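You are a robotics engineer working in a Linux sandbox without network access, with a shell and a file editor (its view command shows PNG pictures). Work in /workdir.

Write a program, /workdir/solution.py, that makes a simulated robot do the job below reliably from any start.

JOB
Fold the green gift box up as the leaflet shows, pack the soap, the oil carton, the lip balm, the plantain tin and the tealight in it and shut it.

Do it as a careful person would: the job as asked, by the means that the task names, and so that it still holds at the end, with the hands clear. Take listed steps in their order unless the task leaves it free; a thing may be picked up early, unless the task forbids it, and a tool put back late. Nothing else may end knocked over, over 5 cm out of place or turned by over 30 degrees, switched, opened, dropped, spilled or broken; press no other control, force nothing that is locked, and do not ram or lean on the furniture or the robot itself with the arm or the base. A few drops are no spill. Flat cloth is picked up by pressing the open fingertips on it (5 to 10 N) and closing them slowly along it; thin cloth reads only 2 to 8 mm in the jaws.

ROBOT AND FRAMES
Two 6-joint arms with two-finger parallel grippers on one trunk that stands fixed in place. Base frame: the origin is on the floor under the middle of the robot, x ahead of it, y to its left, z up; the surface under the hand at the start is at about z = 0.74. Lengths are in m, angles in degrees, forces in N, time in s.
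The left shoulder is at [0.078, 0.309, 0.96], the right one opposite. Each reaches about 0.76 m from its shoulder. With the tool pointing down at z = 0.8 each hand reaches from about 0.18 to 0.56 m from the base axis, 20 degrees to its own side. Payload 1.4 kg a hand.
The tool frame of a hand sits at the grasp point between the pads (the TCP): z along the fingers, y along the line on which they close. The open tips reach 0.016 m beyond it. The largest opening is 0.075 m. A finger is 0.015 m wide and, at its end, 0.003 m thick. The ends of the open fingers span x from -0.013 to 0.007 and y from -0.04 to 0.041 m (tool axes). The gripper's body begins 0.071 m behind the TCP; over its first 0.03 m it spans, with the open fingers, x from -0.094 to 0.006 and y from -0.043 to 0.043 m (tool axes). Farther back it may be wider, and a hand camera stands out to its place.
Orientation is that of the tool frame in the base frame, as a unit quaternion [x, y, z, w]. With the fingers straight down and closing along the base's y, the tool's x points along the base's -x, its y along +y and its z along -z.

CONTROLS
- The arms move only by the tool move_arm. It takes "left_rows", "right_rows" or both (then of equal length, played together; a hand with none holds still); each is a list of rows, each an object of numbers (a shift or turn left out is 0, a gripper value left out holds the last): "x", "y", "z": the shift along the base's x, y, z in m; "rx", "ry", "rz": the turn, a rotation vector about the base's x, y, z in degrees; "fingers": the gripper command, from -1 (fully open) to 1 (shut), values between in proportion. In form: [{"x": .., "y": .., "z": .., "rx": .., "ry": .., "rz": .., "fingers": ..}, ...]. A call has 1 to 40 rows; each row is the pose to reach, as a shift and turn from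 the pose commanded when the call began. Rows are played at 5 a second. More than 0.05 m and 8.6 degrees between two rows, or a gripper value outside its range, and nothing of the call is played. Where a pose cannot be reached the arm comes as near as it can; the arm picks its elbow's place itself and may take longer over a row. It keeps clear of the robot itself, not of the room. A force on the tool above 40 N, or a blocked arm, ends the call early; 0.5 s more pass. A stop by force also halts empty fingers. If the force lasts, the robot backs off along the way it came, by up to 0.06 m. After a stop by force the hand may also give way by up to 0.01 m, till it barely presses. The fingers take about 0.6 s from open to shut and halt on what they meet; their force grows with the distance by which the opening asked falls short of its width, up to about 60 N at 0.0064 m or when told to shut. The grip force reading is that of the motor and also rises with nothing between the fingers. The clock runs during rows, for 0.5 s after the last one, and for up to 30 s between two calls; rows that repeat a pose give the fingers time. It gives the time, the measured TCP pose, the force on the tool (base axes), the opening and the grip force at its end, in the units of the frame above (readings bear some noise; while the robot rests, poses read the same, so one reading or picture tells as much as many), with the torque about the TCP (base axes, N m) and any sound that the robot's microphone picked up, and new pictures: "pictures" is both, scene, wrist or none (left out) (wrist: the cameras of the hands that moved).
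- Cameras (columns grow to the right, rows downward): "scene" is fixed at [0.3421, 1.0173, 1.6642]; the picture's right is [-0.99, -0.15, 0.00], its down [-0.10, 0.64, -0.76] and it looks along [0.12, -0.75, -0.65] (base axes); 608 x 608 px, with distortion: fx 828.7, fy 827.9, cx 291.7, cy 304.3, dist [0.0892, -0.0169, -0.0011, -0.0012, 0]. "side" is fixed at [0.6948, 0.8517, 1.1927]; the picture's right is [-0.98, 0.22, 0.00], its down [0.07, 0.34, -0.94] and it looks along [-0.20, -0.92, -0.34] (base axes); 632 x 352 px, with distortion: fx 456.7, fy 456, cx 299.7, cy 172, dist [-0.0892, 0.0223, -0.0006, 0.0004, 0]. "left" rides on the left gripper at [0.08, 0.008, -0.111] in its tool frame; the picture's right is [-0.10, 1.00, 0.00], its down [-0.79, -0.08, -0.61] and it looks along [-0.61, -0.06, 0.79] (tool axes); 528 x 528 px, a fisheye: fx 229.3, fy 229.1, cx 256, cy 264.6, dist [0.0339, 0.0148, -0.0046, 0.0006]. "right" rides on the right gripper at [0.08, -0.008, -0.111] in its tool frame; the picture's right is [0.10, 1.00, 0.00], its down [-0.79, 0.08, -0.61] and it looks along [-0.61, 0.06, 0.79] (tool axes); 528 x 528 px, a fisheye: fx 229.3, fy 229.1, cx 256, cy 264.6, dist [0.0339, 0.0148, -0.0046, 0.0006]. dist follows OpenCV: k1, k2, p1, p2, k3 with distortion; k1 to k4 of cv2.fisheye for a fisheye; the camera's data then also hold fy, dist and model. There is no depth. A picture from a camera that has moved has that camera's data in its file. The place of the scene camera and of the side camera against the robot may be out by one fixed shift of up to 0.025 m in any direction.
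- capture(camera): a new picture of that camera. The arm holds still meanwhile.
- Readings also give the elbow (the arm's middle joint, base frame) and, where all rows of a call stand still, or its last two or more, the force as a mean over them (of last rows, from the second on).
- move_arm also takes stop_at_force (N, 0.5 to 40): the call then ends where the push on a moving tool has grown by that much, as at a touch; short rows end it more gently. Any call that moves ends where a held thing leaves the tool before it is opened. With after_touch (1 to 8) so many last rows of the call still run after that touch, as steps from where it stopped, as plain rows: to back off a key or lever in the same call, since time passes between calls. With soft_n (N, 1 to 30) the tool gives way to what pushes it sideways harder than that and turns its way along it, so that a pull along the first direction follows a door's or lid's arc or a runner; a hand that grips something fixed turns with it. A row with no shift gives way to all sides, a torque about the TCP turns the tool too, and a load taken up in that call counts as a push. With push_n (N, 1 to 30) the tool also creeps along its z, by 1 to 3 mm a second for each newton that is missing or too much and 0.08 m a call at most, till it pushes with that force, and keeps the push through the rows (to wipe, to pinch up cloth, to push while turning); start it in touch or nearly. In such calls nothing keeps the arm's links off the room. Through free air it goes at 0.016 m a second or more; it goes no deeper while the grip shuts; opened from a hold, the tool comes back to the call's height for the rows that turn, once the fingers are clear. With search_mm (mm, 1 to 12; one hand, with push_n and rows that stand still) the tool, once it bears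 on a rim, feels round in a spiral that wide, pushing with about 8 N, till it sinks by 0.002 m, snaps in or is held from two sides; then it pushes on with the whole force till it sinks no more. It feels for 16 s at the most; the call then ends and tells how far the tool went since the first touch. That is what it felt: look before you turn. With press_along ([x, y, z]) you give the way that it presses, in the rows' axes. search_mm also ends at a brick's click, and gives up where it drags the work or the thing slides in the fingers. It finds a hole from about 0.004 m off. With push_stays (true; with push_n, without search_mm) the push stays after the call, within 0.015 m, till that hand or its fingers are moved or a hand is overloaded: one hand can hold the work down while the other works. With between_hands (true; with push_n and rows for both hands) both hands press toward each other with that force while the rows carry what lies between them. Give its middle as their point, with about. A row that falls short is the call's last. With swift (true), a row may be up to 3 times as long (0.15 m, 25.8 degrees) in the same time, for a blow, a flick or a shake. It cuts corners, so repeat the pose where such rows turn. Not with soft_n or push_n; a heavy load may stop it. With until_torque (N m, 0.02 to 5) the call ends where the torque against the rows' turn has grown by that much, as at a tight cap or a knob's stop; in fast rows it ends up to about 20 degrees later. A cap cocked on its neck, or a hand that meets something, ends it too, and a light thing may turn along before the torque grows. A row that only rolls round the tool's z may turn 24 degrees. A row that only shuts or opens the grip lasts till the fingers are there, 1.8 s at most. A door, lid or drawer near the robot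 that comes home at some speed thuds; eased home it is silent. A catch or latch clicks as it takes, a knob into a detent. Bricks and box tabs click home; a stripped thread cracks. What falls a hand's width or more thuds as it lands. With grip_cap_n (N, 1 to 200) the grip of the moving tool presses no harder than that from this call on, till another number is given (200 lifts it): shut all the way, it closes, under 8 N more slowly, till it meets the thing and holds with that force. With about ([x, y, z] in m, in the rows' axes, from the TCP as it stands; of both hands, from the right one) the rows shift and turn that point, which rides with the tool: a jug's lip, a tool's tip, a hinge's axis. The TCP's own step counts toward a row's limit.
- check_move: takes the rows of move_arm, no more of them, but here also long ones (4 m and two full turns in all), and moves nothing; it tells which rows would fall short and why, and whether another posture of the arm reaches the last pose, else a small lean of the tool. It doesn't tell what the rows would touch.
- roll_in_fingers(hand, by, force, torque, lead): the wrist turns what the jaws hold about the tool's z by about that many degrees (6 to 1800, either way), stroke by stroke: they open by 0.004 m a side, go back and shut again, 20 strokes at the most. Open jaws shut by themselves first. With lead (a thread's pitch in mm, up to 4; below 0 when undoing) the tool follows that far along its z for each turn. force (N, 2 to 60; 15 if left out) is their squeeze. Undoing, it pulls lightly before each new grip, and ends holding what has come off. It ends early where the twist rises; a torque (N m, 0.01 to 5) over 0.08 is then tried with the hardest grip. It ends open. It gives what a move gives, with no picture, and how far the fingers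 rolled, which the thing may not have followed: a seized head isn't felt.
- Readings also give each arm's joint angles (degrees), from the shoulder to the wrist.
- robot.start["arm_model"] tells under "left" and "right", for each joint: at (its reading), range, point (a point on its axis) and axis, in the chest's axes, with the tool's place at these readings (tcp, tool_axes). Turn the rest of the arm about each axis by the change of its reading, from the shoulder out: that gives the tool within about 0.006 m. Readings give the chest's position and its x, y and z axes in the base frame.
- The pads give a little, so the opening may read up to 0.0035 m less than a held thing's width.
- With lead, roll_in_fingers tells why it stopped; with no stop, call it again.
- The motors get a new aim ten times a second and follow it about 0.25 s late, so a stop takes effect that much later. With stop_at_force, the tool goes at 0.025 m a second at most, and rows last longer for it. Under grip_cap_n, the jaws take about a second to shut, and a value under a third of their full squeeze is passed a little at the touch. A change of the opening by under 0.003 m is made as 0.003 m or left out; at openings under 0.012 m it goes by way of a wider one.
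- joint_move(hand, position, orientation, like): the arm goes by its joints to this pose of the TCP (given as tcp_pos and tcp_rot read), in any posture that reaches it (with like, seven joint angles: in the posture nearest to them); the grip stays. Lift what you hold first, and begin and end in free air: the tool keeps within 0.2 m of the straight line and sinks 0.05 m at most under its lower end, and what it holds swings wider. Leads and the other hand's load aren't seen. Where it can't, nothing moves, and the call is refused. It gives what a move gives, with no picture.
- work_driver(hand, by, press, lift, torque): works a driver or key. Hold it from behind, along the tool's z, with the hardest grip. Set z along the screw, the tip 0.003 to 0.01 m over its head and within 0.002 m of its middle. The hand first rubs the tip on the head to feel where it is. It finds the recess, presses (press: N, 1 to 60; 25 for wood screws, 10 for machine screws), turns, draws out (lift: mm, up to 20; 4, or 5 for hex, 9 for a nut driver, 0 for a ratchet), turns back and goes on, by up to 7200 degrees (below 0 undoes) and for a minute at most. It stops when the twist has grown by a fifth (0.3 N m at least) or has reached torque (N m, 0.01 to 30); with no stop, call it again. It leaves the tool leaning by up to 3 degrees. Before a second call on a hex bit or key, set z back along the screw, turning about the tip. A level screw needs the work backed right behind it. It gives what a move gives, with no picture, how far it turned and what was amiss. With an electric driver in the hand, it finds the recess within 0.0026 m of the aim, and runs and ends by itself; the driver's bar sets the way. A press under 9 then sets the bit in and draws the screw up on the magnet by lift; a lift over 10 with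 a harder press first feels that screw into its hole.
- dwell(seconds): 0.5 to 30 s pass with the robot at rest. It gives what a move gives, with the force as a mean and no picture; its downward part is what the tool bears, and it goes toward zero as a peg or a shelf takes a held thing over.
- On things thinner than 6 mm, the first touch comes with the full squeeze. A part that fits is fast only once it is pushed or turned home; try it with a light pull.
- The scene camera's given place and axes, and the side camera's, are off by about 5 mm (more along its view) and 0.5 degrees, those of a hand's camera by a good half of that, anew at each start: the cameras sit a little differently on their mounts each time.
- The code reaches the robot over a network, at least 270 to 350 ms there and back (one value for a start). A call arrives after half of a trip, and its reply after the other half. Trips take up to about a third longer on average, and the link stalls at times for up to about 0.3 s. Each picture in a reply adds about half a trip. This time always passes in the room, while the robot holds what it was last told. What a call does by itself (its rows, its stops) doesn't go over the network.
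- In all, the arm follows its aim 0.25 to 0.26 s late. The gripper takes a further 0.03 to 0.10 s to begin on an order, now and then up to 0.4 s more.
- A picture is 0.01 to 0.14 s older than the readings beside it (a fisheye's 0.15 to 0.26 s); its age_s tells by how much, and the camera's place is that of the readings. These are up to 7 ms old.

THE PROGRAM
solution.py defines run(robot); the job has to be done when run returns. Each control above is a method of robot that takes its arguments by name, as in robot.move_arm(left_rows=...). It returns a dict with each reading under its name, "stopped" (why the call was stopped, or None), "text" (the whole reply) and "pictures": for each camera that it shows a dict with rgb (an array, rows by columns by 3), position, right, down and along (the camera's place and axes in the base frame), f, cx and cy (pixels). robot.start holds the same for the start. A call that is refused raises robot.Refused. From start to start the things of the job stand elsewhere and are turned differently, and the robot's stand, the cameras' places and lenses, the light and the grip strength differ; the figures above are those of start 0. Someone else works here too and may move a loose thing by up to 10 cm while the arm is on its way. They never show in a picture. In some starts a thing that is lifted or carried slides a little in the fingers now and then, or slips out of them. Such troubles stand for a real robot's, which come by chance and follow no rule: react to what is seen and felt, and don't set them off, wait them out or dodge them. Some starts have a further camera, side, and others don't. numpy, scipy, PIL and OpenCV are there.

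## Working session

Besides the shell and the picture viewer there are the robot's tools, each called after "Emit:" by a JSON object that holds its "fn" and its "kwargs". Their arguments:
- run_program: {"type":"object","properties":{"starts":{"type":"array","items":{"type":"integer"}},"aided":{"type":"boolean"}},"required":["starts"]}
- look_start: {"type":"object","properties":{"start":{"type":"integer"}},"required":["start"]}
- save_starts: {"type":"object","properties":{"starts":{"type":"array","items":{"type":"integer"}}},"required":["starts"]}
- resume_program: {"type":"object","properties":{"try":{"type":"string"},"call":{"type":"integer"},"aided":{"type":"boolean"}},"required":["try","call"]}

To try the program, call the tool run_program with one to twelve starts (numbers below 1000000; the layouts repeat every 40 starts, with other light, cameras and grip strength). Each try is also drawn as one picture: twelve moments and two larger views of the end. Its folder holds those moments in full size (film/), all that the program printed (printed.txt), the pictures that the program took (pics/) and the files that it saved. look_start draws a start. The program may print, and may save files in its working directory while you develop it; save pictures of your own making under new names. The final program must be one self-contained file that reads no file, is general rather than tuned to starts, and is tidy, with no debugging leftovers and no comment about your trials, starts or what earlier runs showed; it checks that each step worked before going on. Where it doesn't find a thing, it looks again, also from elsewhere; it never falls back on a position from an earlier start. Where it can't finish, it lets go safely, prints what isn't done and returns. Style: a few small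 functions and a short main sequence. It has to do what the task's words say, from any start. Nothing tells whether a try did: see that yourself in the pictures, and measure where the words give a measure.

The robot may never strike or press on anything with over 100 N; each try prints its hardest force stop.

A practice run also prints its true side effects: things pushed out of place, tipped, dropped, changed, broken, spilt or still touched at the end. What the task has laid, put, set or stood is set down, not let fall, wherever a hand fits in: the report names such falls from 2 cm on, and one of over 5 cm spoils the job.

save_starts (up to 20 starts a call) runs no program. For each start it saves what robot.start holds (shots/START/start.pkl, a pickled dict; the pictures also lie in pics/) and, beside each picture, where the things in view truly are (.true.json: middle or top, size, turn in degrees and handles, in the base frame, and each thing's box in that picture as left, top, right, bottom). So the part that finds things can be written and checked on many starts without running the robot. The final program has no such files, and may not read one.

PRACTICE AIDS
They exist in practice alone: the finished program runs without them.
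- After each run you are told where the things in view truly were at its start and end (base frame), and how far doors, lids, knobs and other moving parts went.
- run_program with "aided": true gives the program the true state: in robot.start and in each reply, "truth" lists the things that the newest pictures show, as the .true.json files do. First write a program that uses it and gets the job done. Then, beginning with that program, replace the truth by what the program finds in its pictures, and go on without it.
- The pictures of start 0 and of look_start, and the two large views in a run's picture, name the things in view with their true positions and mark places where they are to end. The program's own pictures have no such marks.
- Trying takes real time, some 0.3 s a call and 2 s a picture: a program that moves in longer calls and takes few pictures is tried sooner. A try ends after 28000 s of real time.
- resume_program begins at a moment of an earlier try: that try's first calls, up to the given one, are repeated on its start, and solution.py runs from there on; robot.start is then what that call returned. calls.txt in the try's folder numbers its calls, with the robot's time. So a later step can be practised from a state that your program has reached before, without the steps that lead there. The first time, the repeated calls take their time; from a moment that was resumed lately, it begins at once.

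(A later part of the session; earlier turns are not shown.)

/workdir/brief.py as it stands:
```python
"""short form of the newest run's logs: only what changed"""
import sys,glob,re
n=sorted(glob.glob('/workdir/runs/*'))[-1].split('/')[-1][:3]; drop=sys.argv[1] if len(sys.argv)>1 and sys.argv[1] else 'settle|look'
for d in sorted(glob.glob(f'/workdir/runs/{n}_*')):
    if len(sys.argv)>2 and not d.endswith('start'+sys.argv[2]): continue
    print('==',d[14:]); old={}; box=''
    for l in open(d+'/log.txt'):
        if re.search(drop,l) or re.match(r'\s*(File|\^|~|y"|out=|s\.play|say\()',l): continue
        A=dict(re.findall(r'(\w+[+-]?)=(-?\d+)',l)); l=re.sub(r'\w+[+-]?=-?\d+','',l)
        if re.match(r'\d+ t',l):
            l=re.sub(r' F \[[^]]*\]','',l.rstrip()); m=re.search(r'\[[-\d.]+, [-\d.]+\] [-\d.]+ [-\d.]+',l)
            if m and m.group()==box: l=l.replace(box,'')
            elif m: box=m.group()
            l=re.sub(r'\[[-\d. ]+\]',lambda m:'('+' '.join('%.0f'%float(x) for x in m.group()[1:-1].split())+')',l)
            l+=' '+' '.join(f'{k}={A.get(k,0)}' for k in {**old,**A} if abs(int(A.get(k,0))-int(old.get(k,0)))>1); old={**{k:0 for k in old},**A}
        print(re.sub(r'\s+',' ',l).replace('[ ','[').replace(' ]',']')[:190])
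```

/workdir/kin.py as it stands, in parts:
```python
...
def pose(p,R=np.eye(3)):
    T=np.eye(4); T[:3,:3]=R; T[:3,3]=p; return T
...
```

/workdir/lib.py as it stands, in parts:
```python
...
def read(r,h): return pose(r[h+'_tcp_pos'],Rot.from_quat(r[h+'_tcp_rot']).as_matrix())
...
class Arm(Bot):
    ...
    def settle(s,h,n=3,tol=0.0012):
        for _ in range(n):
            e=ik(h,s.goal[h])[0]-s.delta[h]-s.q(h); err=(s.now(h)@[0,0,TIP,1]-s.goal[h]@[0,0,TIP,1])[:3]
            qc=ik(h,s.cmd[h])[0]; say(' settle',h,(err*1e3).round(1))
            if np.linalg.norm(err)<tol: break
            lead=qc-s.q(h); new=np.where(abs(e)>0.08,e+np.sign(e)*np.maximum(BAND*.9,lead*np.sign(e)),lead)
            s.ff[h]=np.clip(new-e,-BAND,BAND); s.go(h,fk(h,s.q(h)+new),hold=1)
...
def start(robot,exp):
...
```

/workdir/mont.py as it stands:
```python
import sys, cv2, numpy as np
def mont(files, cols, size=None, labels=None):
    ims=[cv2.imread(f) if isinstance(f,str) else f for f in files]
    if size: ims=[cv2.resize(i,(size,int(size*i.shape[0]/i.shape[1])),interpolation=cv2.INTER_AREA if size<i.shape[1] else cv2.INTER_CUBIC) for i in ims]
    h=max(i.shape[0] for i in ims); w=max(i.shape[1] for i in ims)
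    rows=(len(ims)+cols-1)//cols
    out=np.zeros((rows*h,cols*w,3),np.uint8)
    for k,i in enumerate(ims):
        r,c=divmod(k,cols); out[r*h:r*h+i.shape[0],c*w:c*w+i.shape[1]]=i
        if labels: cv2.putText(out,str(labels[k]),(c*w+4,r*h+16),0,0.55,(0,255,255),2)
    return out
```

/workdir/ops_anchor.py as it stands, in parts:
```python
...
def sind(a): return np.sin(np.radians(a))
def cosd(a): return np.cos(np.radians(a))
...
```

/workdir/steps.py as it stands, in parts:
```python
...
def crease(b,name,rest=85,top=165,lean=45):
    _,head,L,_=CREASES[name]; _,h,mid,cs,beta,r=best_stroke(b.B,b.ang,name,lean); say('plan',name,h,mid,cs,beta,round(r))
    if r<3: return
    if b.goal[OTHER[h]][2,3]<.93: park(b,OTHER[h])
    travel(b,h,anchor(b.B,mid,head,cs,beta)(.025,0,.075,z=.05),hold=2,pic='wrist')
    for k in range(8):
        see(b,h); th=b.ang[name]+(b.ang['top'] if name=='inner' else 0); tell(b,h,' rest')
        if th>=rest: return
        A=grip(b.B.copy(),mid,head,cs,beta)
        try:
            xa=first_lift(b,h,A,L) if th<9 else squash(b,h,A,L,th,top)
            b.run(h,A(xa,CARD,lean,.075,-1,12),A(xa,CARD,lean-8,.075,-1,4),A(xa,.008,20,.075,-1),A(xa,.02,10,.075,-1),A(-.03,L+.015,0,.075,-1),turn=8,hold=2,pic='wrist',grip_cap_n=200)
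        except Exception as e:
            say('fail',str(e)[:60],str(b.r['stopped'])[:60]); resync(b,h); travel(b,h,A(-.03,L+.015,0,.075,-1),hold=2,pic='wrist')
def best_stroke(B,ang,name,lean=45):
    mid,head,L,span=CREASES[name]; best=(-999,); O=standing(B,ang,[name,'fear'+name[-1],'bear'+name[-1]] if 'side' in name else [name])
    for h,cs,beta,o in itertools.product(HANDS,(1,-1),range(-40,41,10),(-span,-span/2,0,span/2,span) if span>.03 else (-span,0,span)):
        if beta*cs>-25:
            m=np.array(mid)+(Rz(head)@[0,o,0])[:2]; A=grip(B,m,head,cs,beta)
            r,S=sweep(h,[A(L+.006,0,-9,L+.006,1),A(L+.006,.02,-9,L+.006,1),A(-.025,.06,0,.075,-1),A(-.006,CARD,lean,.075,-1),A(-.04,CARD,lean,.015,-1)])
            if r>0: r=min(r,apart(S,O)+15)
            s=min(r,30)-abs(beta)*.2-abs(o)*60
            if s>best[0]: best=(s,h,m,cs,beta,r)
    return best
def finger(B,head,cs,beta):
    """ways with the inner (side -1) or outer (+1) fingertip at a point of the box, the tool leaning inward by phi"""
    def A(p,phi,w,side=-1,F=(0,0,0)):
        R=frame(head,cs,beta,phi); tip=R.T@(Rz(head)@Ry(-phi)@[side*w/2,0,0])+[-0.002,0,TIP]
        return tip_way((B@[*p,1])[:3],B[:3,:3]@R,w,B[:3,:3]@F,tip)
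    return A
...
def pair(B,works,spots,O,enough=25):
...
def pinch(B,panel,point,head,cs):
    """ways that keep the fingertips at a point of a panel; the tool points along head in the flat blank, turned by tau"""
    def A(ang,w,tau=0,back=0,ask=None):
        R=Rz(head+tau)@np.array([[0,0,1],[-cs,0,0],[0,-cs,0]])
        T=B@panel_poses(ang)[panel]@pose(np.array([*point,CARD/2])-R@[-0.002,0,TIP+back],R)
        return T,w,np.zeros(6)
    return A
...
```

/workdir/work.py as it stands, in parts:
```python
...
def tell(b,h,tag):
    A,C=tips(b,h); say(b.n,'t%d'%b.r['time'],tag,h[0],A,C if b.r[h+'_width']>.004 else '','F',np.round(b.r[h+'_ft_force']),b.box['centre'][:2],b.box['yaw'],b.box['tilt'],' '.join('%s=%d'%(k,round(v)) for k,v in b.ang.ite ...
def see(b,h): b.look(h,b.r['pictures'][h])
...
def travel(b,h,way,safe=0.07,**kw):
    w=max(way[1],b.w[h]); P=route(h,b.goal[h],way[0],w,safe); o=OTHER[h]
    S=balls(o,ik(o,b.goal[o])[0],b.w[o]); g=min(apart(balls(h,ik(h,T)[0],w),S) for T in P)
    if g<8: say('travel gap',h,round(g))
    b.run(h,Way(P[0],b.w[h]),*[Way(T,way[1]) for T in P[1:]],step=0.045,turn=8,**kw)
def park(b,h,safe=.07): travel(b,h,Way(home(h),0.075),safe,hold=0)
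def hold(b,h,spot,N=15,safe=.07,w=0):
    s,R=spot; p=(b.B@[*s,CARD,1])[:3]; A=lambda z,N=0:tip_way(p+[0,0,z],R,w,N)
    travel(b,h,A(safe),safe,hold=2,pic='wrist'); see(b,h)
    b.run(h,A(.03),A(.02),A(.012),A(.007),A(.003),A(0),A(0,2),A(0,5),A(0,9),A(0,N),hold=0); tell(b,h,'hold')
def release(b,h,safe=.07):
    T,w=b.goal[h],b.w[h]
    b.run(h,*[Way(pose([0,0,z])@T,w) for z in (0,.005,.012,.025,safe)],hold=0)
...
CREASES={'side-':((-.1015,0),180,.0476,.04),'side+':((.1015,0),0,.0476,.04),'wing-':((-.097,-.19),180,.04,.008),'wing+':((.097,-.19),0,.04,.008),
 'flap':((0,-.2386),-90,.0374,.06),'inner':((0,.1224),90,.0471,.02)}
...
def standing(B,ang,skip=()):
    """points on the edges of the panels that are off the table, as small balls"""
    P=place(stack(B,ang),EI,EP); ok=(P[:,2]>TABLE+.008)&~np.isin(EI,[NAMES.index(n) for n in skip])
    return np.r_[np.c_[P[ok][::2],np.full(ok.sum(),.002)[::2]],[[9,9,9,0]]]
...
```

Emit:
{"fn": "resume_program", "kwargs": {"try": "041_start34", "call": 204, "aided": true}}

```text
start 34: the program ran to its end; ended at 803 s after 24 calls; force stops 0; side effects: none; picture: runs/042_start34/film.png
truly, at the start (base frame, m): green gift box middle [0.405, 0.019, 0.741], turned 167.0 degrees; soap middle [0.338, 0.381, 0.75], turned -9.0 degrees; green gift box inside top [0.405, 0.017, 0.743], turned 167.0 degrees; oil carton middle [0.383, -0.374, 0.751], turned -83.0 degrees; lip balm middle [0.336, -0.292, 0.751], turned 177.0 degrees; plantain tin middle [0.372, 0.285, 0.749], turned -25.0 degrees; tealight middle [0.435, 0.294, 0.748], turned -90.0 degrees; green gift box right back ear middle [0.262, -0.04, 0.741], turned to 0.0 degrees (shut 90.0, open 0.0); green gift box right lid wing middle [0.251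, -0.13, 0.741], turned to 0.0 degrees (shut 90.0, open 0.0); green gift box right front ear middle [0.304, 0.138, 0.741], turned to -0.0 degrees (shut 90.0, open 0.0); green gift box back wall middle [0.384, -0.07, 0.741], turned to -0.0 degrees (shut 90.0, open 0.0); green gift box right side middle [0.282, 0.048, 0.741], turned to 0.0 degrees (shut 90.0, open 0.0); green gift box lid middle [0.364, -0.154, 0.741], turned to 0.0 degrees (shut 90.0, open 0.0); green gift box wall top middle [0.433, 0.134, 0.741], turned to -0.0 degrees (shut 90.0, open 0.0); green gift box front wall middle [0.426, 0.107, 0.741], turned to -0.0 degrees (shut 90.0, open 0.0); green gift box inner wall middle [0.439, 0.161, 0.741], turned to 0.0 degrees (shut 90.0, open 0.0)
truly, at the end (base frame, m): green gift box middle [0.426, 0.007, 0.742], turned -180.0 degrees; soap middle [0.338, 0.381, 0.75], turned -9.0 degrees; green gift box inside top [0.426, 0.005, 0.743], turned -180.0 degrees; oil carton middle [0.383, -0.374, 0.751], turned -83.0 degrees; lip balm middle [0.337, -0.3, 0.751], turned 176.0 degrees; plantain tin middle [0.372, 0.285, 0.749], turned -25.0 degrees; tealight middle [0.435, 0.294, 0.748], turned -90.0 degrees; green gift box lid flap middle [0.427, -0.233, 0.762], turned to 85.7 degrees (shut 90.0, open 0.0); green gift box right lid wing middle [0.328, -0.174, 0.76], turned to 86.5 degrees (shut 90.0, open 0.0); lid middle [0.13, 0.76, 0.974], turned -140.0 degrees; lavender oil bottle middle [0.13, 0.76, 0.94], turned -140.0 degrees; green gift box lid middle [0.427, -0.17, 0.741], turned to 0.1 degrees (shut 90.0, open 0.0); desk fan middle [0.391, 0.825, 1.099], turned -176.0 degrees; green gift box inner wall middle [0.425, 0.107, 0.811], turned to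 22.3 degrees (shut 90.0, open 0.0); green gift box left lid wing middle [0.523, -0.173, 0.76], turned to 90.2 degrees (shut 90.0, open 0.0); green gift box wall top middle [0.425, 0.105, 0.784], turned to 12.3 degrees (shut 90.0, open 0.0)
truly, parts that move: green gift box right back ear turns from 90 (shut) to 0 (open) degrees: 0 at the start, -0.5 to 148.4 on the way, 81.4 at the end; green gift box right lid wing turns from 90 (shut) to 0 (open) degrees: 0 at the start, 0 to 86.7 on the way, 86.5 at the end; green gift box right front ear turns from 90 (shut) to 0 (open) degrees: -0 at the start, -0.2 to 149.3 on the way, 82.2 at the end; green gift box back wall turns from 90 (shut) to 0 (open) degrees: -0 at the start, -0.7 to 7.1 on the way, -0.2 at the end; green gift box right side turns from 90 (shut) to 0 (open) degrees: 0 at the start, 0 to 91.9 on the way, 77.5 at the end; green gift box lid turns from 90 (shut) to 0 (open) degrees: 0 at the start, -0.2 to 2.2 on the way, 0.1 at the end; green gift box wall top turns from 90 (shut) to 0 (open) degrees: -0 at the start, -4.4 to 28.6 on the way, 12.3 at the end; green gift box front wall turns from 90 (shut) to 0 (open) degrees: -0 at the start, -2.3 to 95.3 on the way, 89.2 at the end
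```

```bash
cd /workdir; python3 brief.py 'settle|look'
```

```text
== 042_start34
resumed /workdir/runs/041_start34/snaps.pkl 204 
plan front left (1, 20, 0) (-0.05, -0.14) (30, 36, 31) 
206 t729 hold r (-61 -145 4) [0.424, 0.006] -180.0 0 bear-=82 wing-=86 fear-=82 side-=82 inner=12 flap=86 wing+=90 bear+=76 side+=75 fear+=82
208 t737 scoop l (-6 183 1) (-3 162 22) [0.424, 0.006] 180.0 0 
209 t741 pinch w2.5 l (-6 144 25) [0.424, 0.006] -180.0 0 top=9 inner=32 front=5
210 t744 turn l (-4 126 74) [0.425, 0.005] -180.0 9 top=13 inner=38 front=14 back=7 lid=2
211 t748 turn l (-3 63 92) [0.425, 0.006] -180.0 4 fear-=87 top=6 inner=25 fear+=86 front=80 back=3 lid=0
212 t751 rest l (-12 117 122) (-11 76 125) [0.425, 0.007] -180.0 0 fear-=82 top=1 inner=18 front=40 back=0
plan roll left (-1, 0, 0) (-0.05, -0.14) (56, 49, 57) 
217 t772 hold r (-58 -143 4) [0.426, 0.007] -180.0 0 side-=80
220 t781 roll w20.3 g0.0 l (-0 87 82) (-0 67 84) [0.426, 0.007] -180.0 4 fear-=88 top=3 inner=20 fear+=88 front=84 back=3
221 t783 roll w44.5 g0.1 l (-1 93 70) (-1 48 68) [0.426, 0.007] -180.0 0 fear-=122 top=14 inner=37 fear+=109 front=95 back=0
222 t786 roll w26.7 g0.0 l (0 76 61) (0 49 61) top=24 inner=41
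223 t788 roll w0.0 g1.4 l (0 49 59) fear-=104 top=29 inner=45 fear+=107 front=93
224 t791 roll w29.7 g0.1 l (-0 88 78) (-0 58 77) [0.426, 0.007] -180.0 1 fear-=91 top=16 inner=26 fear+=91 front=89
```

```bash
cd /workdir; ls runs/042_start34/pics; python3 - <<'E'
import cv2,glob
from mont import mont
fs=sorted(glob.glob('runs/042_start34/pics/*scene.png'))
ims=[cv2.imread(f)[170:430,150:410] for f in fs]
cv2.imwrite('v/a.png',mont(ims[-6:],3,size=480,labels=[f[-13:] for f in fs[-6:]]))
E
```

```text
255_right.json
255_right.png
258_left.json
258_left.png
262_scene.json
262_scene.png
267_right.json
267_right.png
269_left.json
269_left.png
271_scene.json
271_scene.png
272_scene.json
272_scene.png
273_scene.json
273_scene.png
274_scene.json
274_scene.png
275_scene.json
275_scene.png
279_scene.json
279_scene.png
```

View /workdir/v/a.png

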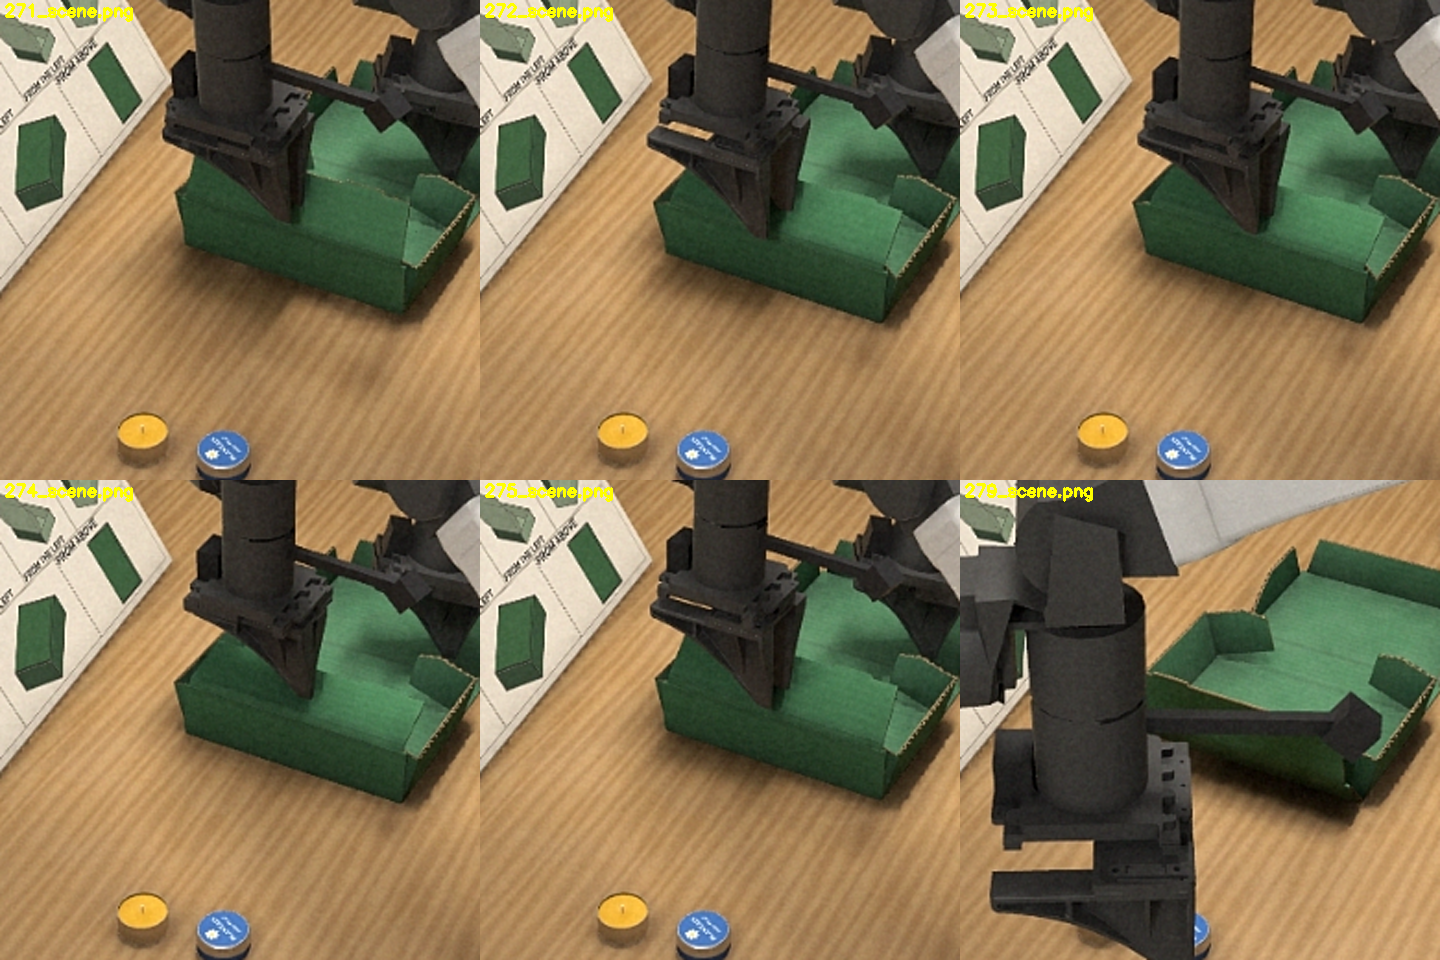

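```bash
cd /workdir; cat >> steps.py <<'E'
def roll_way(B,cs,beta,u=0):
    A=finger(B,90,cs,beta)
    def at(a,N,r=38,back=0,vo=70):
        t=a/2; n=np.array([cosd(a),sind(a)]); p=np.array([66.5-6.9*sind(t),50.4+6.9*cosd(t)])+r*np.array([-sind(a),cosd(a)])+(1.4+back)*n
        w=max(vo-p[0],0) if a>80 else 45
        F=-N*n if a<120 else np.array([0,-N*n[1]])
        return A((u,p[0]/1e3,p[1]/1e3),0,w/1e3,-1,(0,*F))
    return at
E
cat > solution.py <<'E'
import sys; sys.path.insert(0,'/workdir')
from steps import *
def run(robot): start(robot,exp)
def exp(b):
    h,o='left','right'; p=(b.B@[0,-.045,CARD,1])[:3]
    travel(b,h,roll_way(b.B,-1,0)(34,0,back=25),.12,hold=2,pic='wrist'); see(b,h); A=roll_way(b.B.copy(),-1,0)
    works=[(h,[A(34,0),A(90,0),A(150,0)],0,0)]
    _,_,_,spot,m=pair(b.B,works,[(u,v) for u in (-.05,0,.05) for v in (-.05,-.09,-.14)],standing(b.B,b.ang)); say(spot[0],m)
    hold(b,o,spot,18,safe=.08)
    for a,N in ((34,0),(45,2),(60,4),(75,5),(90,5),(100,5),(110,6),(125,6),(140,6),(155,5),(170,0),(180,0)):
        b.run(h,A(a,N),step=.01,hold=2,grip_cap_n=20); tell(b,h,'a%d g%.1f'%(a,b.r[h+'_gripper_force']))
    b.run(h,A(180,0,vo=50),hold=3,grip_cap_n=40,pic='both'); tell(b,h,'sq g%.1f'%b.r[h+'_gripper_force'])
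    b.run(h,A(180,0,back=10,vo=78),A(180,0,r=-30,back=10,vo=78),hold=2,grip_cap_n=200,pic='both'); tell(b,h,'up')
    release(b,o,.08); park(b,o,.08)
E
tail -1 runs/042_start34/calls.txt
```

```text
228 802.7 s capture
```

Emit:
{"fn": "resume_program", "kwargs": {"try": "042_start34", "call": 227, "aided": true}}

```text
start 34: the program ran to its end; ended at 846 s after 19 calls; force stops 0; side effects: none; picture: runs/043_start34/film.png
truly, at the start (base frame, m): green gift box middle [0.405, 0.019, 0.741], turned 167.0 degrees; soap middle [0.338, 0.381, 0.75], turned -9.0 degrees; green gift box inside top [0.405, 0.017, 0.743], turned 167.0 degrees; oil carton middle [0.383, -0.374, 0.751], turned -83.0 degrees; lip balm middle [0.336, -0.292, 0.751], turned 177.0 degrees; plantain tin middle [0.372, 0.285, 0.749], turned -25.0 degrees; tealight middle [0.435, 0.294, 0.748], turned -90.0 degrees; green gift box right back ear middle [0.262, -0.04, 0.741], turned to 0.0 degrees (shut 90.0, open 0.0); green gift box right lid wing middle [0.251, -0.13, 0.741], turned to 0.0 degrees (shut 90.0, open 0.0); green gift box right front ear middle [0.304, 0.138, 0.741], turned to -0.0 degrees (shut 90.0, open 0.0); green gift box back wall middle [0.384, -0.07, 0.741], turned to -0.0 degrees (shut 90.0, open 0.0); green gift box right side middle [0.282, 0.048, 0.741], turned to 0.0 degrees (shut 90.0, open 0.0); green gift box lid middle [0.364, -0.154, 0.741], turned to 0.0 degrees (shut 90.0, open 0.0); green gift box wall top middle [0.433, 0.134, 0.741], turned to -0.0 degrees (shut 90.0, open 0.0); green gift box front wall middle [0.426, 0.107, 0.741], turned to -0.0 degrees (shut 90.0, open 0.0); green gift box inner wall middle [0.439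, 0.161, 0.741], turned to 0.0 degrees (shut 90.0, open 0.0)
truly, at the end (base frame, m): green gift box middle [0.426, 0.007, 0.742], turned -180.0 degrees; soap middle [0.338, 0.381, 0.75], turned -9.0 degrees; green gift box inside top [0.426, 0.005, 0.743], turned -180.0 degrees; oil carton middle [0.383, -0.374, 0.751], turned -83.0 degrees; lip balm middle [0.337, -0.3, 0.751], turned 176.0 degrees; plantain tin middle [0.372, 0.285, 0.749], turned -25.0 degrees; tealight middle [0.435, 0.294, 0.748], turned -90.0 degrees; green gift box inner wall middle [0.426, 0.121, 0.802], turned to 22.0 degrees (shut 90.0, open 0.0); green gift box wall top middle [0.426, 0.113, 0.776], turned to 12.1 degrees (shut 90.0, open 0.0); green gift box front wall middle [0.426, 0.092, 0.758], turned to 41.0 degrees (shut 90.0, open 0.0); green gift box right front ear middle [0.347, 0.074, 0.772], turned to 82.2 degrees (shut 90.0, open 0.0); green gift box left front ear middle [0.505, 0.075, 0.772], turned to 81.7 degrees (shut 90.0, open 0.0); green gift box right side middle [0.319, 0.007, 0.766], turned to 77.4 degrees (shut 90.0, open 0.0); green gift box left side middle [0.533, 0.008, 0.766], turned to 76.4 degrees (shut 90.0, open 0.0); green gift box right back ear middle [0.346, -0.061, 0.771], turned to 81.4 degrees (shut 90.0, open 0.0); green gift box left back ear middle [0.508, -0.063, 0.772], turned to 75.3 degrees (shut 90.0, open 0.0)
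truly, parts that move: green gift box right back ear turns from 90 (shut) to 0 (open) degrees: 0 at the start, 0 to 81.5 on the way, 81.4 at the end; green gift box right lid wing turns from 90 (shut) to 0 (open) degrees: 0 at the start, 0 to 86.5 on the way, 86.5 at the end; green gift box right front ear turns from 90 (shut) to 0 (open) degrees: -0 at the start, -0 to 121.9 on the way, 82.2 at the end; green gift box back wall turns from 90 (shut) to 0 (open) degrees: -0 at the start, -0.3 to 7.1 on the way, -0.2 at the end; green gift box right side turns from 90 (shut) to 0 (open) degrees: 0 at the start, 0 to 82.4 on the way, 77.4 at the end; green gift box lid turns from 90 (shut) to 0 (open) degrees: 0 at the start, -0.1 to 2.2 on the way, 0.2 at the end; green gift box wall top turns from 90 (shut) to 0 (open) degrees: -0 at the start, -0 to 28.6 on the way, 12.1 at the end; green gift box front wall turns from 90 (shut) to 0 (open) degrees: -0 at the start, -0 to 95.3 on the way, 41 at the end
```

```bash
cd /workdir; python3 brief.py 'settle|look'
```

```text
== 043_start34
resumed /workdir/runs/042_start34/snaps.pkl 228 
(-0.05, -0.14) (45, 49, 48) 
231 t816 hold r (-58 -141 4) [0.426, 0.007] -180.0 0 bear-=81 wing-=86 fear-=82 side-=78 top=12 front=53 inner=22 flap=86 wing+=90 bear+=75 side+=76 fear+=82
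232 t817 a34 g0.0 l (1 92 94) (1 47 93) 
233 t819 a45 g0.1 l (-0 80 86) (-0 35 85) 
234 t820 a60 g0.1 l (-1 72 73) (-1 27 72) 
235 t822 a75 g0.0 l (-0 69 62) (-0 24 62) 
236 t824 a90 g0.0 l (-7 77 46) (-7 32 44) 
237 t825 a100 g0.1 l (-8 80 38) (-8 35 35) 
238 t827 a110 g0.1 l (-6 86 30) (-6 41 26) front=51
239 t828 a125 g0.0 l (-3 82 22) (-4 40 20) front=46
240 t830 a140 g0.0 l (-2 80 19) (-2 45 18) 
241 t831 a155 g0.0 l (-3 79 14) (-2 50 12) front=35
242 t832 a170 g0.0 l (-2 76 12) (-2 56 11) front=32
243 t834 a180 g0.1 l (-2 72 12) (-2 61 11) front=40
244 t836 sq g37.8 l (-2 60 13) 
245 t838 up l (2 80 85) (2 50 85) 
```

```bash
cd /workdir; cat >> steps.py <<'E'
def roll_way(B,cs,beta,u=0):
    A=finger(B,90,cs,beta)
    def at(a,N,r=38,back=0,vo=70,f=90,up=0):
        t=a/2+f-90; a=a+f-90; n=np.array([cosd(a),sind(a)]); p=np.array([66.5+49*cosd(f)-6.9*sind(t),1.4+49*sind(f)+6.9*cosd(t)+up])+r*np.array([-sind(a),cosd(a)])+(1.4+back)*n
        w=max(vo-p[0],0) if a>80 else np.interp(a,[45,80],[0,45])
        F=-N*n if a<120 else np.array([0,-N*n[1]])
        return A((u,p[0]/1e3,p[1]/1e3),np.interp(a,[0,50],[-25,0]),w/1e3,-1,(0,*F))
    return at
E
cat > solution.py <<'E'
import sys; sys.path.insert(0,'/workdir')
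from steps import *
def run(robot): start(robot,exp)
def exp(b):
    h,o='left','right'; A=roll_way(b.B,-1,0)
    works=[(h,[A(34,0),A(90,0),A(150,0)],0,0)]
    _,_,_,spot,m=pair(b.B,works,[(u,v) for u in (-.05,0,.05) for v in (-.04,-.055)],standing(b.B,b.ang)); say(spot[0],m)
    hold(b,o,spot,18,safe=.08)
    travel(b,h,A(30,0,back=25,f=40,up=20),.12,hold=2,pic='wrist'); see(b,h); A=roll_way(b.B.copy(),-1,0)
    b.run(h,A(30,0,back=25,f=40),A(30,0,f=40),A(30,1,f=60),A(30,2,f=75),A(30,2),step=.01,hold=1,pic='scene'); tell(b,h,'up')
    for a,N in ((45,3),(60,4),(75,5),(90,5),(100,5),(110,6),(125,6),(140,6),(155,5),(170,0),(180,0)):
        b.run(h,A(a,N),step=.01,hold=2,grip_cap_n=20); tell(b,h,'a%d g%.1f'%(a,b.r[h+'_gripper_force']))
    b.run(h,A(180,0,vo=50),hold=3,grip_cap_n=40,pic='both'); tell(b,h,'sq g%.1f'%b.r[h+'_gripper_force'])
    b.run(h,A(180,0,back=10,vo=78),A(180,0,r=-30,back=10,vo=78),hold=2,grip_cap_n=200,pic='both'); tell(b,h,'up')
    release(b,o,.08); park(b,o,.08)
E
```

```text
(no output)
```

Emit:
{"fn": "resume_program", "kwargs": {"try": "042_start34", "call": 227, "aided": true}}

```text
start 34: the program ran to its end; ended at 853 s after 21 calls; force stops 0; side effects: gift box inner is still touched; picture: runs/044_start34/film.png
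truly, at the start (base frame, m): green gift box middle [0.405, 0.019, 0.741], turned 167.0 degrees; soap middle [0.338, 0.381, 0.75], turned -9.0 degrees; green gift box inside top [0.405, 0.017, 0.743], turned 167.0 degrees; oil carton middle [0.383, -0.374, 0.751], turned -83.0 degrees; lip balm middle [0.336, -0.292, 0.751], turned 177.0 degrees; plantain tin middle [0.372, 0.285, 0.749], turned -25.0 degrees; tealight middle [0.435, 0.294, 0.748], turned -90.0 degrees; green gift box right back ear middle [0.262, -0.04, 0.741], turned to 0.0 degrees (shut 90.0, open 0.0); green gift box right lid wing middle [0.251, -0.13, 0.741], turned to 0.0 degrees (shut 90.0, open 0.0); green gift box right front ear middle [0.304, 0.138, 0.741], turned to -0.0 degrees (shut 90.0, open 0.0); green gift box back wall middle [0.384, -0.07, 0.741], turned to -0.0 degrees (shut 90.0, open 0.0); green gift box right side middle [0.282, 0.048, 0.741], turned to 0.0 degrees (shut 90.0, open 0.0); green gift box lid middle [0.364, -0.154, 0.741], turned to 0.0 degrees (shut 90.0, open 0.0); green gift box wall top middle [0.433, 0.134, 0.741], turned to -0.0 degrees (shut 90.0, open 0.0); green gift box front wall middle [0.426, 0.107, 0.741], turned to -0.0 degrees (shut 90.0, open 0.0); green gift box inner wall middle [0.439, 0.161, 0.741], turned to 0.0 degrees (shut 90.0, open 0.0)
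truly, at the end (base frame, m): green gift box middle [0.433, -0.007, 0.743], turned -180.0 degrees; soap middle [0.338, 0.381, 0.75], turned -9.0 degrees; green gift box inside top [0.433, -0.008, 0.744], turned -180.0 degrees; oil carton middle [0.383, -0.374, 0.751], turned -83.0 degrees; lip balm middle [0.337, -0.3, 0.751], turned 176.0 degrees; plantain tin middle [0.372, 0.285, 0.749], turned -25.0 degrees; tealight middle [0.435, 0.294, 0.748], turned -90.0 degrees; green gift box inner wall middle [0.433, 0.087, 0.817], turned to 14.2 degrees (shut 90.0, open 0.0); green gift box wall top middle [0.433, 0.085, 0.79], turned to 12.7 degrees (shut 90.0, open 0.0); green gift box front wall middle [0.433, 0.072, 0.765], turned to 59.6 degrees (shut 90.0, open 0.0); green gift box right front ear middle [0.354, 0.06, 0.774], turned to 82.2 degrees (shut 90.0, open 0.0); green gift box left front ear middle [0.512, 0.06, 0.774], turned to 81.7 degrees (shut 90.0, open 0.0); green gift box right side middle [0.326, -0.007, 0.767], turned to 76.8 degrees (shut 90.0, open 0.0); green gift box left side middle [0.54, -0.007, 0.767], turned to 76.7 degrees (shut 90.0, open 0.0); green gift box right back ear middle [0.352, -0.075, 0.772], turned to 81.2 degrees (shut 90.0, open 0.0); green gift box left back ear middle [0.514, -0.077, 0.771], turned to 75.1 degrees (shut 90.0, open 0.0)
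truly, parts that move: green gift box right back ear turns from 90 (shut) to 0 (open) degrees: 0 at the start, 0 to 81.4 on the way, 81.2 at the end; green gift box right lid wing turns from 90 (shut) to 0 (open) degrees: 0 at the start, 0 to 86.5 on the way, 86.5 at the end; green gift box right front ear turns from 90 (shut) to 0 (open) degrees: -0 at the start, -0 to 93.6 on the way, 82.2 at the end; green gift box back wall turns from 90 (shut) to 0 (open) degrees: -0 at the start, -0.2 to 2.6 on the way, 2.6 at the end; green gift box right side turns from 90 (shut) to 0 (open) degrees: 0 at the start, 0 to 77.5 on the way, 76.8 at the end; green gift box lid turns from 90 (shut) to 0 (open) degrees: 0 at the start, 0 to 0.1 on the way, -0 at the end; green gift box wall top turns from 90 (shut) to 0 (open) degrees: -0 at the start, -0 to 26.5 on the way, 12.7 at the end; green gift box front wall turns from 90 (shut) to 0 (open) degrees: -0 at the start, -0 to 90.9 on the way, 59.6 at the end
```

```bash
cd /workdir; python3 brief.py 'settle|look'
```

```text
== 044_start34
resumed /workdir/runs/042_start34/snaps.pkl 228 
(0, -0.055) (53, 28, 34) 
230 t811 hold r (-8 -54 2) [0.427, 0.01] -180.0 0 bear-=81 wing-=86 fear-=82 side-=78 top=12 front=52 inner=22 flap=86 wing+=90 bear+=75 side+=76 fear+=91
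232 t820 up l (-0 43 95) fear-=89 top=15 front=88 inner=26 fear+=89
233 t821 a45 g33.3 l (0 32 89) fear-=94 top=18 front=91 inner=33 fear+=94
234 t823 a60 g0.5 l (-2 46 80) (-2 27 80) fear-=89 top=20 front=87 fear+=89
235 t824 a75 g0.8 l (-4 70 69) (-4 32 68) fear-=85 top=26 front=74 inner=40 fear+=85
236 t826 a90 g0.7 l (-5 93 52) (-5 47 48) fear-=82 top=13 front=62 inner=22 fear+=82
237 t827 a100 g0.6 l (-5 94 43) (-5 48 39) 
238 t829 a110 g0.3 l (-4 100 33) (-4 54 28) front=58
239 t830 a125 g1.0 l (-4 93 28) (-5 51 24) front=64
240 t832 a140 g1.3 l (-4 97 24) (-4 61 20) top=15 front=59 inner=24
241 t833 a155 g10.4 l (-4 102 21) (-4 73 18) front=53
STOP 242 stopped in row 3 (left hand): 
STOP 243 stopped in row 1 (left hand): 
244 t840 a170 g6.7 l (-5 92 26) (-5 74 24) [0.428, 0.01] -180.0 0 top=12 front=64 inner=16
245 t841 a180 g12.2 l (-4 87 28) (-4 74 28) fear-=84 top=9 front=71 inner=10 fear+=84
246 t843 sq g34.7 l (-4 66 30) [0.432, 0.008] -180.0 0 fear-=92 top=3 front=91 inner=2 fear+=92
247 t846 up l (-2 88 78) (-2 59 77) [0.433, 0.004] -180.0 3 fear-=82 top=13 front=66 inner=14 fear+=82 back=3
```

```bash
cd /workdir; cat >> steps.py <<'E'
def guide(b,h,ways,tag=None,gain=.7,most=.03,**kw):
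    """goes through the ways one by one and makes up for the lag of the fingertips"""
    off=np.zeros(3)
    for k,(T,w,L) in enumerate(ways):
        b.run(h,(pose(off)@T,w,L),step=.01,hold=1,**kw); e=((T-b.now(h))@[0,0,TIP,1])[:3]
        off=off+gain*e; off*=min(1,most/np.linalg.norm(off))
        if tag: tell(b,h,'%s%d e%s o%s g%.0f'%(tag,k,e*1e3,off*1e3,b.r[h+'_gripper_force']))
    return off
E
cat > solution.py <<'E'
import sys; sys.path.insert(0,'/workdir')
from steps import *
def run(robot): start(robot,exp)
def exp(b):
    h,o='left','right'; A=roll_way(b.B,-1,0)
    works=[(h,[A(34,0),A(90,0),A(150,0)],0,0)]
    _,_,_,spot,m=pair(b.B,works,[(u,v) for u in (-.05,0,.05) for v in (-.04,-.055)],standing(b.B,b.ang)); say(spot[0],m)
    hold(b,o,spot,18,safe=.08); r=33
    travel(b,h,A(30,0,r,back=25,f=40,up=20),.12,hold=2,pic='wrist'); see(b,h); A=roll_way(b.B.copy(),-1,0)
    b.run(h,A(30,0,r,back=15,f=45),step=.01,hold=0); b.settle(h,1)
    guide(b,h,[A(30,0,r,f=50),A(30,1,r,f=70),A(30,2,r)]+[A(a,N,r) for a,N in ((45,3),(60,4),(75,4),(90,4),(100,4),(110,4),(125,4),(140,4),(155,3),(170,0),(180,0))],'a',grip_cap_n=20)
    b.run(h,A(180,0,vo=50),hold=3,grip_cap_n=40,pic='both'); tell(b,h,'sq g%.1f'%b.r[h+'_gripper_force'])
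    b.run(h,A(180,0,back=10,vo=78),A(180,0,r=-30,back=10,vo=78),hold=2,grip_cap_n=200,pic='both'); tell(b,h,'up')
    release(b,o,.08); park(b,o,.08)
E
```

```text
(no output)
```

Emit:
{"fn": "resume_program", "kwargs": {"try": "042_start34", "call": 227, "aided": true}}

```text
start 34: the program ran to its end; ended at 850 s after 23 calls; force stops 0; side effects: none; picture: runs/045_start34/film.png
truly, at the start (base frame, m): green gift box middle [0.405, 0.019, 0.741], turned 167.0 degrees; soap middle [0.338, 0.381, 0.75], turned -9.0 degrees; green gift box inside top [0.405, 0.017, 0.743], turned 167.0 degrees; oil carton middle [0.383, -0.374, 0.751], turned -83.0 degrees; lip balm middle [0.336, -0.292, 0.751], turned 177.0 degrees; plantain tin middle [0.372, 0.285, 0.749], turned -25.0 degrees; tealight middle [0.435, 0.294, 0.748], turned -90.0 degrees; green gift box right back ear middle [0.262, -0.04, 0.741], turned to 0.0 degrees (shut 90.0, open 0.0); green gift box right lid wing middle [0.251, -0.13, 0.741], turned to 0.0 degrees (shut 90.0, open 0.0); green gift box right front ear middle [0.304, 0.138, 0.741], turned to -0.0 degrees (shut 90.0, open 0.0); green gift box back wall middle [0.384, -0.07, 0.741], turned to -0.0 degrees (shut 90.0, open 0.0); green gift box right side middle [0.282, 0.048, 0.741], turned to 0.0 degrees (shut 90.0, open 0.0); green gift box lid middle [0.364, -0.154, 0.741], turned to 0.0 degrees (shut 90.0, open 0.0); green gift box wall top middle [0.433, 0.134, 0.741], turned to -0.0 degrees (shut 90.0, open 0.0); green gift box front wall middle [0.426, 0.107, 0.741], turned to -0.0 degrees (shut 90.0, open 0.0); green gift box inner wall middle [0.439, 0.161, 0.741], turned to 0.0 degrees (shut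 90.0, open 0.0)
truly, at the end (base frame, m): green gift box middle [0.427, 0.01, 0.741], turned -180.0 degrees; soap middle [0.338, 0.381, 0.75], turned -9.0 degrees; green gift box inside top [0.427, 0.009, 0.743], turned -180.0 degrees; oil carton middle [0.383, -0.374, 0.751], turned -83.0 degrees; lip balm middle [0.337, -0.3, 0.751], turned 176.0 degrees; plantain tin middle [0.372, 0.285, 0.749], turned -25.0 degrees; tealight middle [0.435, 0.294, 0.748], turned -90.0 degrees; green gift box inner wall middle [0.427, 0.088, 0.8], turned to 69.2 degrees (shut 90.0, open 0.0); green gift box wall top middle [0.427, 0.107, 0.784], turned to 25.2 degrees (shut 90.0, open 0.0); green gift box front wall middle [0.427, 0.092, 0.761], turned to 53.0 degrees (shut 90.0, open 0.0); green gift box left front ear middle [0.502, 0.077, 0.769], turned to 83.2 degrees (shut 90.0, open 0.0); green gift box right front ear middle [0.351, 0.077, 0.77], turned to 82.2 degrees (shut 90.0, open 0.0); green gift box left side middle [0.531, 0.011, 0.766], turned to 84.4 degrees (shut 90.0, open 0.0); green gift box right side middle [0.323, 0.01, 0.766], turned to 82.4 degrees (shut 90.0, open 0.0); green gift box left back ear middle [0.505, -0.059, 0.768], turned to 75.2 degrees (shut 90.0, open 0.0); green gift box right back ear middle [0.35, -0.057, 0.769], turned to 81.3 degrees (shut 90.0, open 0.0)
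truly, parts that move: green gift box right back ear turns from 90 (shut) to 0 (open) degrees: 0 at the start, 0 to 81.4 on the way, 81.3 at the end; green gift box right lid wing turns from 90 (shut) to 0 (open) degrees: 0 at the start, 0 to 86.5 on the way, 86.5 at the end; green gift box right front ear turns from 90 (shut) to 0 (open) degrees: -0 at the start, -0 to 95.2 on the way, 82.2 at the end; green gift box back wall turns from 90 (shut) to 0 (open) degrees: -0 at the start, -0.2 to 0.4 on the way, 0.3 at the end; green gift box right side turns from 90 (shut) to 0 (open) degrees: 0 at the start, 0 to 87.3 on the way, 82.4 at the end; green gift box lid turns from 90 (shut) to 0 (open) degrees: 0 at the start, -0.5 to 0.1 on the way, -0.5 at the end; green gift box wall top turns from 90 (shut) to 0 (open) degrees: -0 at the start, -0 to 53.1 on the way, 25.2 at the end; green gift box front wall turns from 90 (shut) to 0 (open) degrees: -0 at the start, -0 to 91.5 on the way, 53 at the end
```

```bash
cd /workdir; python3 brief.py 'settle|look'
```

```text
== 045_start34
resumed /workdir/runs/042_start34/snaps.pkl 228 
(0, -0.055) (53, 28, 34) 
230 t811 hold r (-9 -54 2) [0.427, 0.01] -180.0 0 bear-=81 wing-=86 fear-=82 side-=78 top=12 front=52 inner=22 flap=86 wing+=90 bear+=75 side+=76 fear+=91
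234 t819 a0 e(4 -1 3) o(2 -1 2) g33 l (-4 109 75) fear+=82
235 t821 a1 e(-2 3 -6) o(1 1 -2) g33 l (2 77 93) fear-=84 front=71 fear+=84
236 t823 a2 e(-1 4 -3) o(0 4 -4) g34 l (1 45 89) fear-=89 top=16 front=88 inner=27 fear+=89
237 t824 a3 e(-2 4 -3) o(-1 7 -6) g33 l (2 37 84) fear-=94 top=19 front=91 inner=34 fear+=94
238 t826 a4 e(-1 4 -5) o(-1 10 -9) g0 l (1 50 78) (1 32 79) top=21 inner=42
239 t827 a5 e(-3 -1 3) o(-3 9 -7) g1 l (3 70 62) (3 32 63) fear-=92 top=26 front=89 inner=64 fear+=91
240 t828 a6 e(-1 -0 0) o(-4 9 -7) g0 l (1 70 56) (1 29 57) top=23 inner=74
241 t830 a7 e(-1 -0 -2) o(-5 8 -8) g1 l (1 70 52) (1 29 53) inner=81
242 t831 a8 e(-2 -2 -4) o(-6 7 -11) g0 l (1 72 48) (2 31 49) inner=86
243 t832 a9 e(-1 1 -8) o(-6 8 -17) g0 l (1 69 44) (1 31 44) inner=93
244 t834 a10 e(-2 -1 -11) o(-8 7 -25) g10 l (2 72 39) (2 38 40) fear-=89 front=89 inner=103 fear+=89
245 t835 a11 e(-2 1 -13) o(-8 6 -28) g16 l (2 72 35) (2 41 36) top=24 inner=109
246 t837 a12 e(-2 3 -12) o(-7 7 -28) g14 l (2 72 30) (2 45 31) top=30 inner=114
247 t838 a13 e(-2 4 -10) o(-7 7 -28) g13 l (2 72 27) (2 49 28) side-=86 top=35 inner=117
248 t840 sq g28.3 l (1 68 26) (1 58 26) top=53 inner=124
249 t842 up l (4 81 88) (4 51 87) fear-=82 top=25 front=53 inner=69 fear+=83
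```

```bash
cd /workdir; cat >> steps.py <<'E'
CREASES['top']=((0,.1155),90,.054,.02)
E
python3 - <<'E'
s=open('/workdir/steps.py').read()
s=s.replace("th=b.ang[name]+(b.ang['top'] if name=='inner' else 0)","th=b.ang[name]+(b.ang['inner'] if name=='top' else 0)")
s=s.replace("if 'side' in name else [name])\n    for h,cs,beta,o in itertools.product(HANDS,(1,-1),range(-40,41,10),(-span,-span/2","if 'side' in name else [name,'inner'])\n    for h,cs,beta,o in itertools.product(HANDS,(1,-1),range(-40,41,10),(-span,-span/2")
open('/workdir/steps.py','w').write(s)
E
cat > /tmp/fe2.py <<'E'
import sys; sys.path.insert(0,'/workdir')
import os; os.chdir('/tmp')
from steps import *
ang={'side+':80,'side-':80,'wing+':87,'wing-':87,'flap':87,'fear-':82,'fear+':82,'bear-':82,'bear+':82}
for x,y in ((.384,0.009),(.42,0),(.45,0)):
    B=pose([x,y,TABLE]); print(best_stroke(B,ang,'top'))
E
python3 /tmp/fe2.py; grep -n 'plan' runs/036_start34/log.txt; sed -n 140,144p runs/036_start34/calls.txt; grep -B3 'plan inner' runs/036_start34/log.txt | cut -c1-100
```

```text
(np.float64(15.403245559384665), 'left', array([-0.02  ,  0.1155]), -1, -20, np.float64(20.603245559384664))
(np.float64(15.40324555938476), 'left', array([-0.02  ,  0.1155]), -1, -20, np.float64(20.60324555938476))
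(np.float64(13.879979163499787), 'left', array([-0.02  ,  0.1155]), -1, -20, np.float64(19.079979163499786))
1:plan flap right [ 0.     -0.2386] 1 10 28
35:plan wing- right [-0.097 -0.182] -1 0 8
58:plan wing+ right [ 0.097 -0.19 ] 1 0 30
77:plan side- right [-0.1015  0.    ] -1 -20 18
101:plan side+ right [ 0.1015 -0.02  ] 1 30 20
129:plan inner left [0.     0.1224] -1 -10 28
140 448.5 s move_arm
141 454.7 s move_arm
142 458.7 s move_arm
143 465.7 s move_arm
144 469.4 s move_arm
141 t454  squash d43 to165 w23.8/14.4 g6.9 r [ 52.9 -16.2   4.7] [ 69.  -17.3  22.2] F [-6. -4. 22.]
look right [-0.1  0.8 -1.6  0.6  1.5  1.2] 115 265
142 t458  rest r [ 68.  -27.5  61.9] [143.  -27.9  62.5] F [-11.  -6.   0.] [0.44, 0.06] 168.0 0 win
plan inner left [0.     0.1224] -1 -10 28
```

```bash
cd /workdir; cat >> steps.py <<'E'
def raise_ways(B,cs,tau,u,t0=85):
    A=pinch(B,'inner',(u,.152),-90,cs); at=lambda f,t,w=0,back=0:A({'front':f,'top':t},w,tau,back); t1=min(t0,30)
    return [at(0,t0,.05,.045),at(0,t0,.05),at(0,t0,.015),at(0,t0)],[at(92*s,t0+(t1-t0)*s,0,.002) for s in np.linspace(0,1,8)],[at(75,45),at(60,60),at(55,65,.01),at(55,65,.04),at(55,65,.04,.04)]
def roll_way(B,cs,beta,u=0):
    A=finger(B,90,cs,beta)
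    def two(P,Q,F=(0,0)):
        d=np.subtract(P,Q); return A((u,P[0]/1e3,P[1]/1e3),-np.degrees(np.arctan2(d[1],-d[0])),np.hypot(*d)/1e3,-1,(0,*F))
    def push(f,w=74,up=0):
        Q=np.array([66.5+37*cosd(f)+1.5,1.4+37*sind(f)+up]); return two(Q+w*np.array([-cosd(27),sind(27)]),Q)
    def at(a,N,r=34,back=0,vo=68.5):
        n=np.array([cosd(a),sind(a)]); P=np.array([59.6,50.4])+r*np.array([-sind(a),cosd(a)])+(1.4+back)*n
        return two(P,(vo,min(38,P[1])),(0,-N*n[1]))
    return push,at
def roll_keys(B,*label):
    push,at=roll_way(B,*label); return [push(45,up=60),push(45),push(90),at(90,0),at(120,0),at(180,0)]
def front_plans(B,ang):
    works=[(h,[W[0][0],W[0][1],W[1][3],W[1][-1],W[2][-1]],abs(tau)*.2+abs(u)*100,(cs,tau,u)) for h,cs,tau,u in itertools.product(HANDS,(1,-1),range(-40,41,10),(-.04,0,.04)) for W in [raise_ways(B,cs,tau,u)]]
    spots=[(u,v) for u in (-.05,0,.05) for v in (-.03,-.055)]; one=pair(B,works,spots,standing(B,ang))
    works=[(h,roll_keys(B,cs,beta,u),abs(beta)*.2+abs(u)*100,(cs,beta,u)) for h,cs,beta,u in itertools.product(HANDS,(1,-1),range(-40,41,10),(-.03,0,.03)) if beta*cs>-25]
    return one,pair(B,works,spots,standing(B,ang))
def front_up(b):
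    _,h,label,spot,m=front_plans(b.B,b.ang)[0]; say('plan front',h,label,spot[0],m); o=OTHER[h]; t0=b.ang['top']+b.ang['inner']
    hold(b,o,spot,16,safe=.08)
    travel(b,h,raise_ways(b.B,*label,t0)[0][0],.08,hold=2,pic='wrist'); see(b,h); grab,turn,up=raise_ways(b.B.copy(),*label,t0)
    b.run(h,*grab[1:],step=.012,hold=2,grip_cap_n=15); tell(b,h,'pinch w%.1f'%(b.r[h+'_width']*1e3))
    b.run(h,*turn[:4],step=.012,hold=0); tell(b,h,' turn')
    b.run(h,*turn[4:],step=.012,hold=7,pic='scene'); tell(b,h,' turn'); b.run(h,*up,step=.012,hold=0,grip_cap_n=200); tell(b,h,' rest')
    park(b,h,.12); release(b,o,.08); park(b,o,.08)
def front_roll(b):
    _,h,label,spot,m=front_plans(b.B,b.ang)[1]; say('plan roll',h,label,spot[0],m); o=OTHER[h]
    hold(b,o,spot,18,safe=.08)
    travel(b,h,roll_keys(b.B,*label)[0],.11,hold=2,pic='wrist'); see(b,h); push,A=roll_way(b.B.copy(),*label)
    b.run(h,push(35,up=10),step=.012,hold=0)
    guide(b,h,[push(40),push(65),push(90),A(75,0)]+[A(a,N) for a,N in ((90,2),(105,4),(120,5),(135,5),(150,4),(165,3),(180,0))],'a',grip_cap_n=20)
    b.run(h,A(180,0,vo=58.3),hold=3,grip_cap_n=40,pic='both'); tell(b,h,'sq g%.1f'%b.r[h+'_gripper_force'])
    b.run(h,A(180,0,back=10,vo=78),hold=2,grip_cap_n=200); tell(b,h,'open'); release(b,h,.08)
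    park(b,h,.1); release(b,o,.08); park(b,o,.08); b.cap('scene'); tell(b,h,'end')
E
cat > /tmp/fe2.py <<'E'
import sys; sys.path.insert(0,'/workdir')
import os; os.chdir('/tmp')
from steps import *
ang={'side+':80,'side-':80,'wing+':87,'wing-':87,'flap':87,'fear-':82,'fear+':82,'bear-':82,'bear+':82}
for x,y in ((.384,0.009),(.42,0),(.45,0)):
    B=pose([x,y,TABLE])
    for r in front_plans(B,ang): print('%4d'%r[0],(r[1][0],r[2],r[3][0],r[4]) if len(r)>1 else '')
E
python3 /tmp/fe2.py
```

```text
   0 ('l', (1, 10, 0), (-0.05, -0.055), (5, 8, 19))
  22 ('l', (-1, 0, 0), (0, -0.055), (74, 25, 30))
  -1 ('l', (1, 40, 0), (0.05, -0.055), (56, 10, 11))
  21 ('l', (-1, 0, 0), (0, -0.055), (61, 28, 38))
  -1 ('l', (1, 20, 0), (-0.05, -0.055), (10, 8, 6))
  21 ('l', (-1, 0, 0), (0, -0.055), (48, 24, 28))
```

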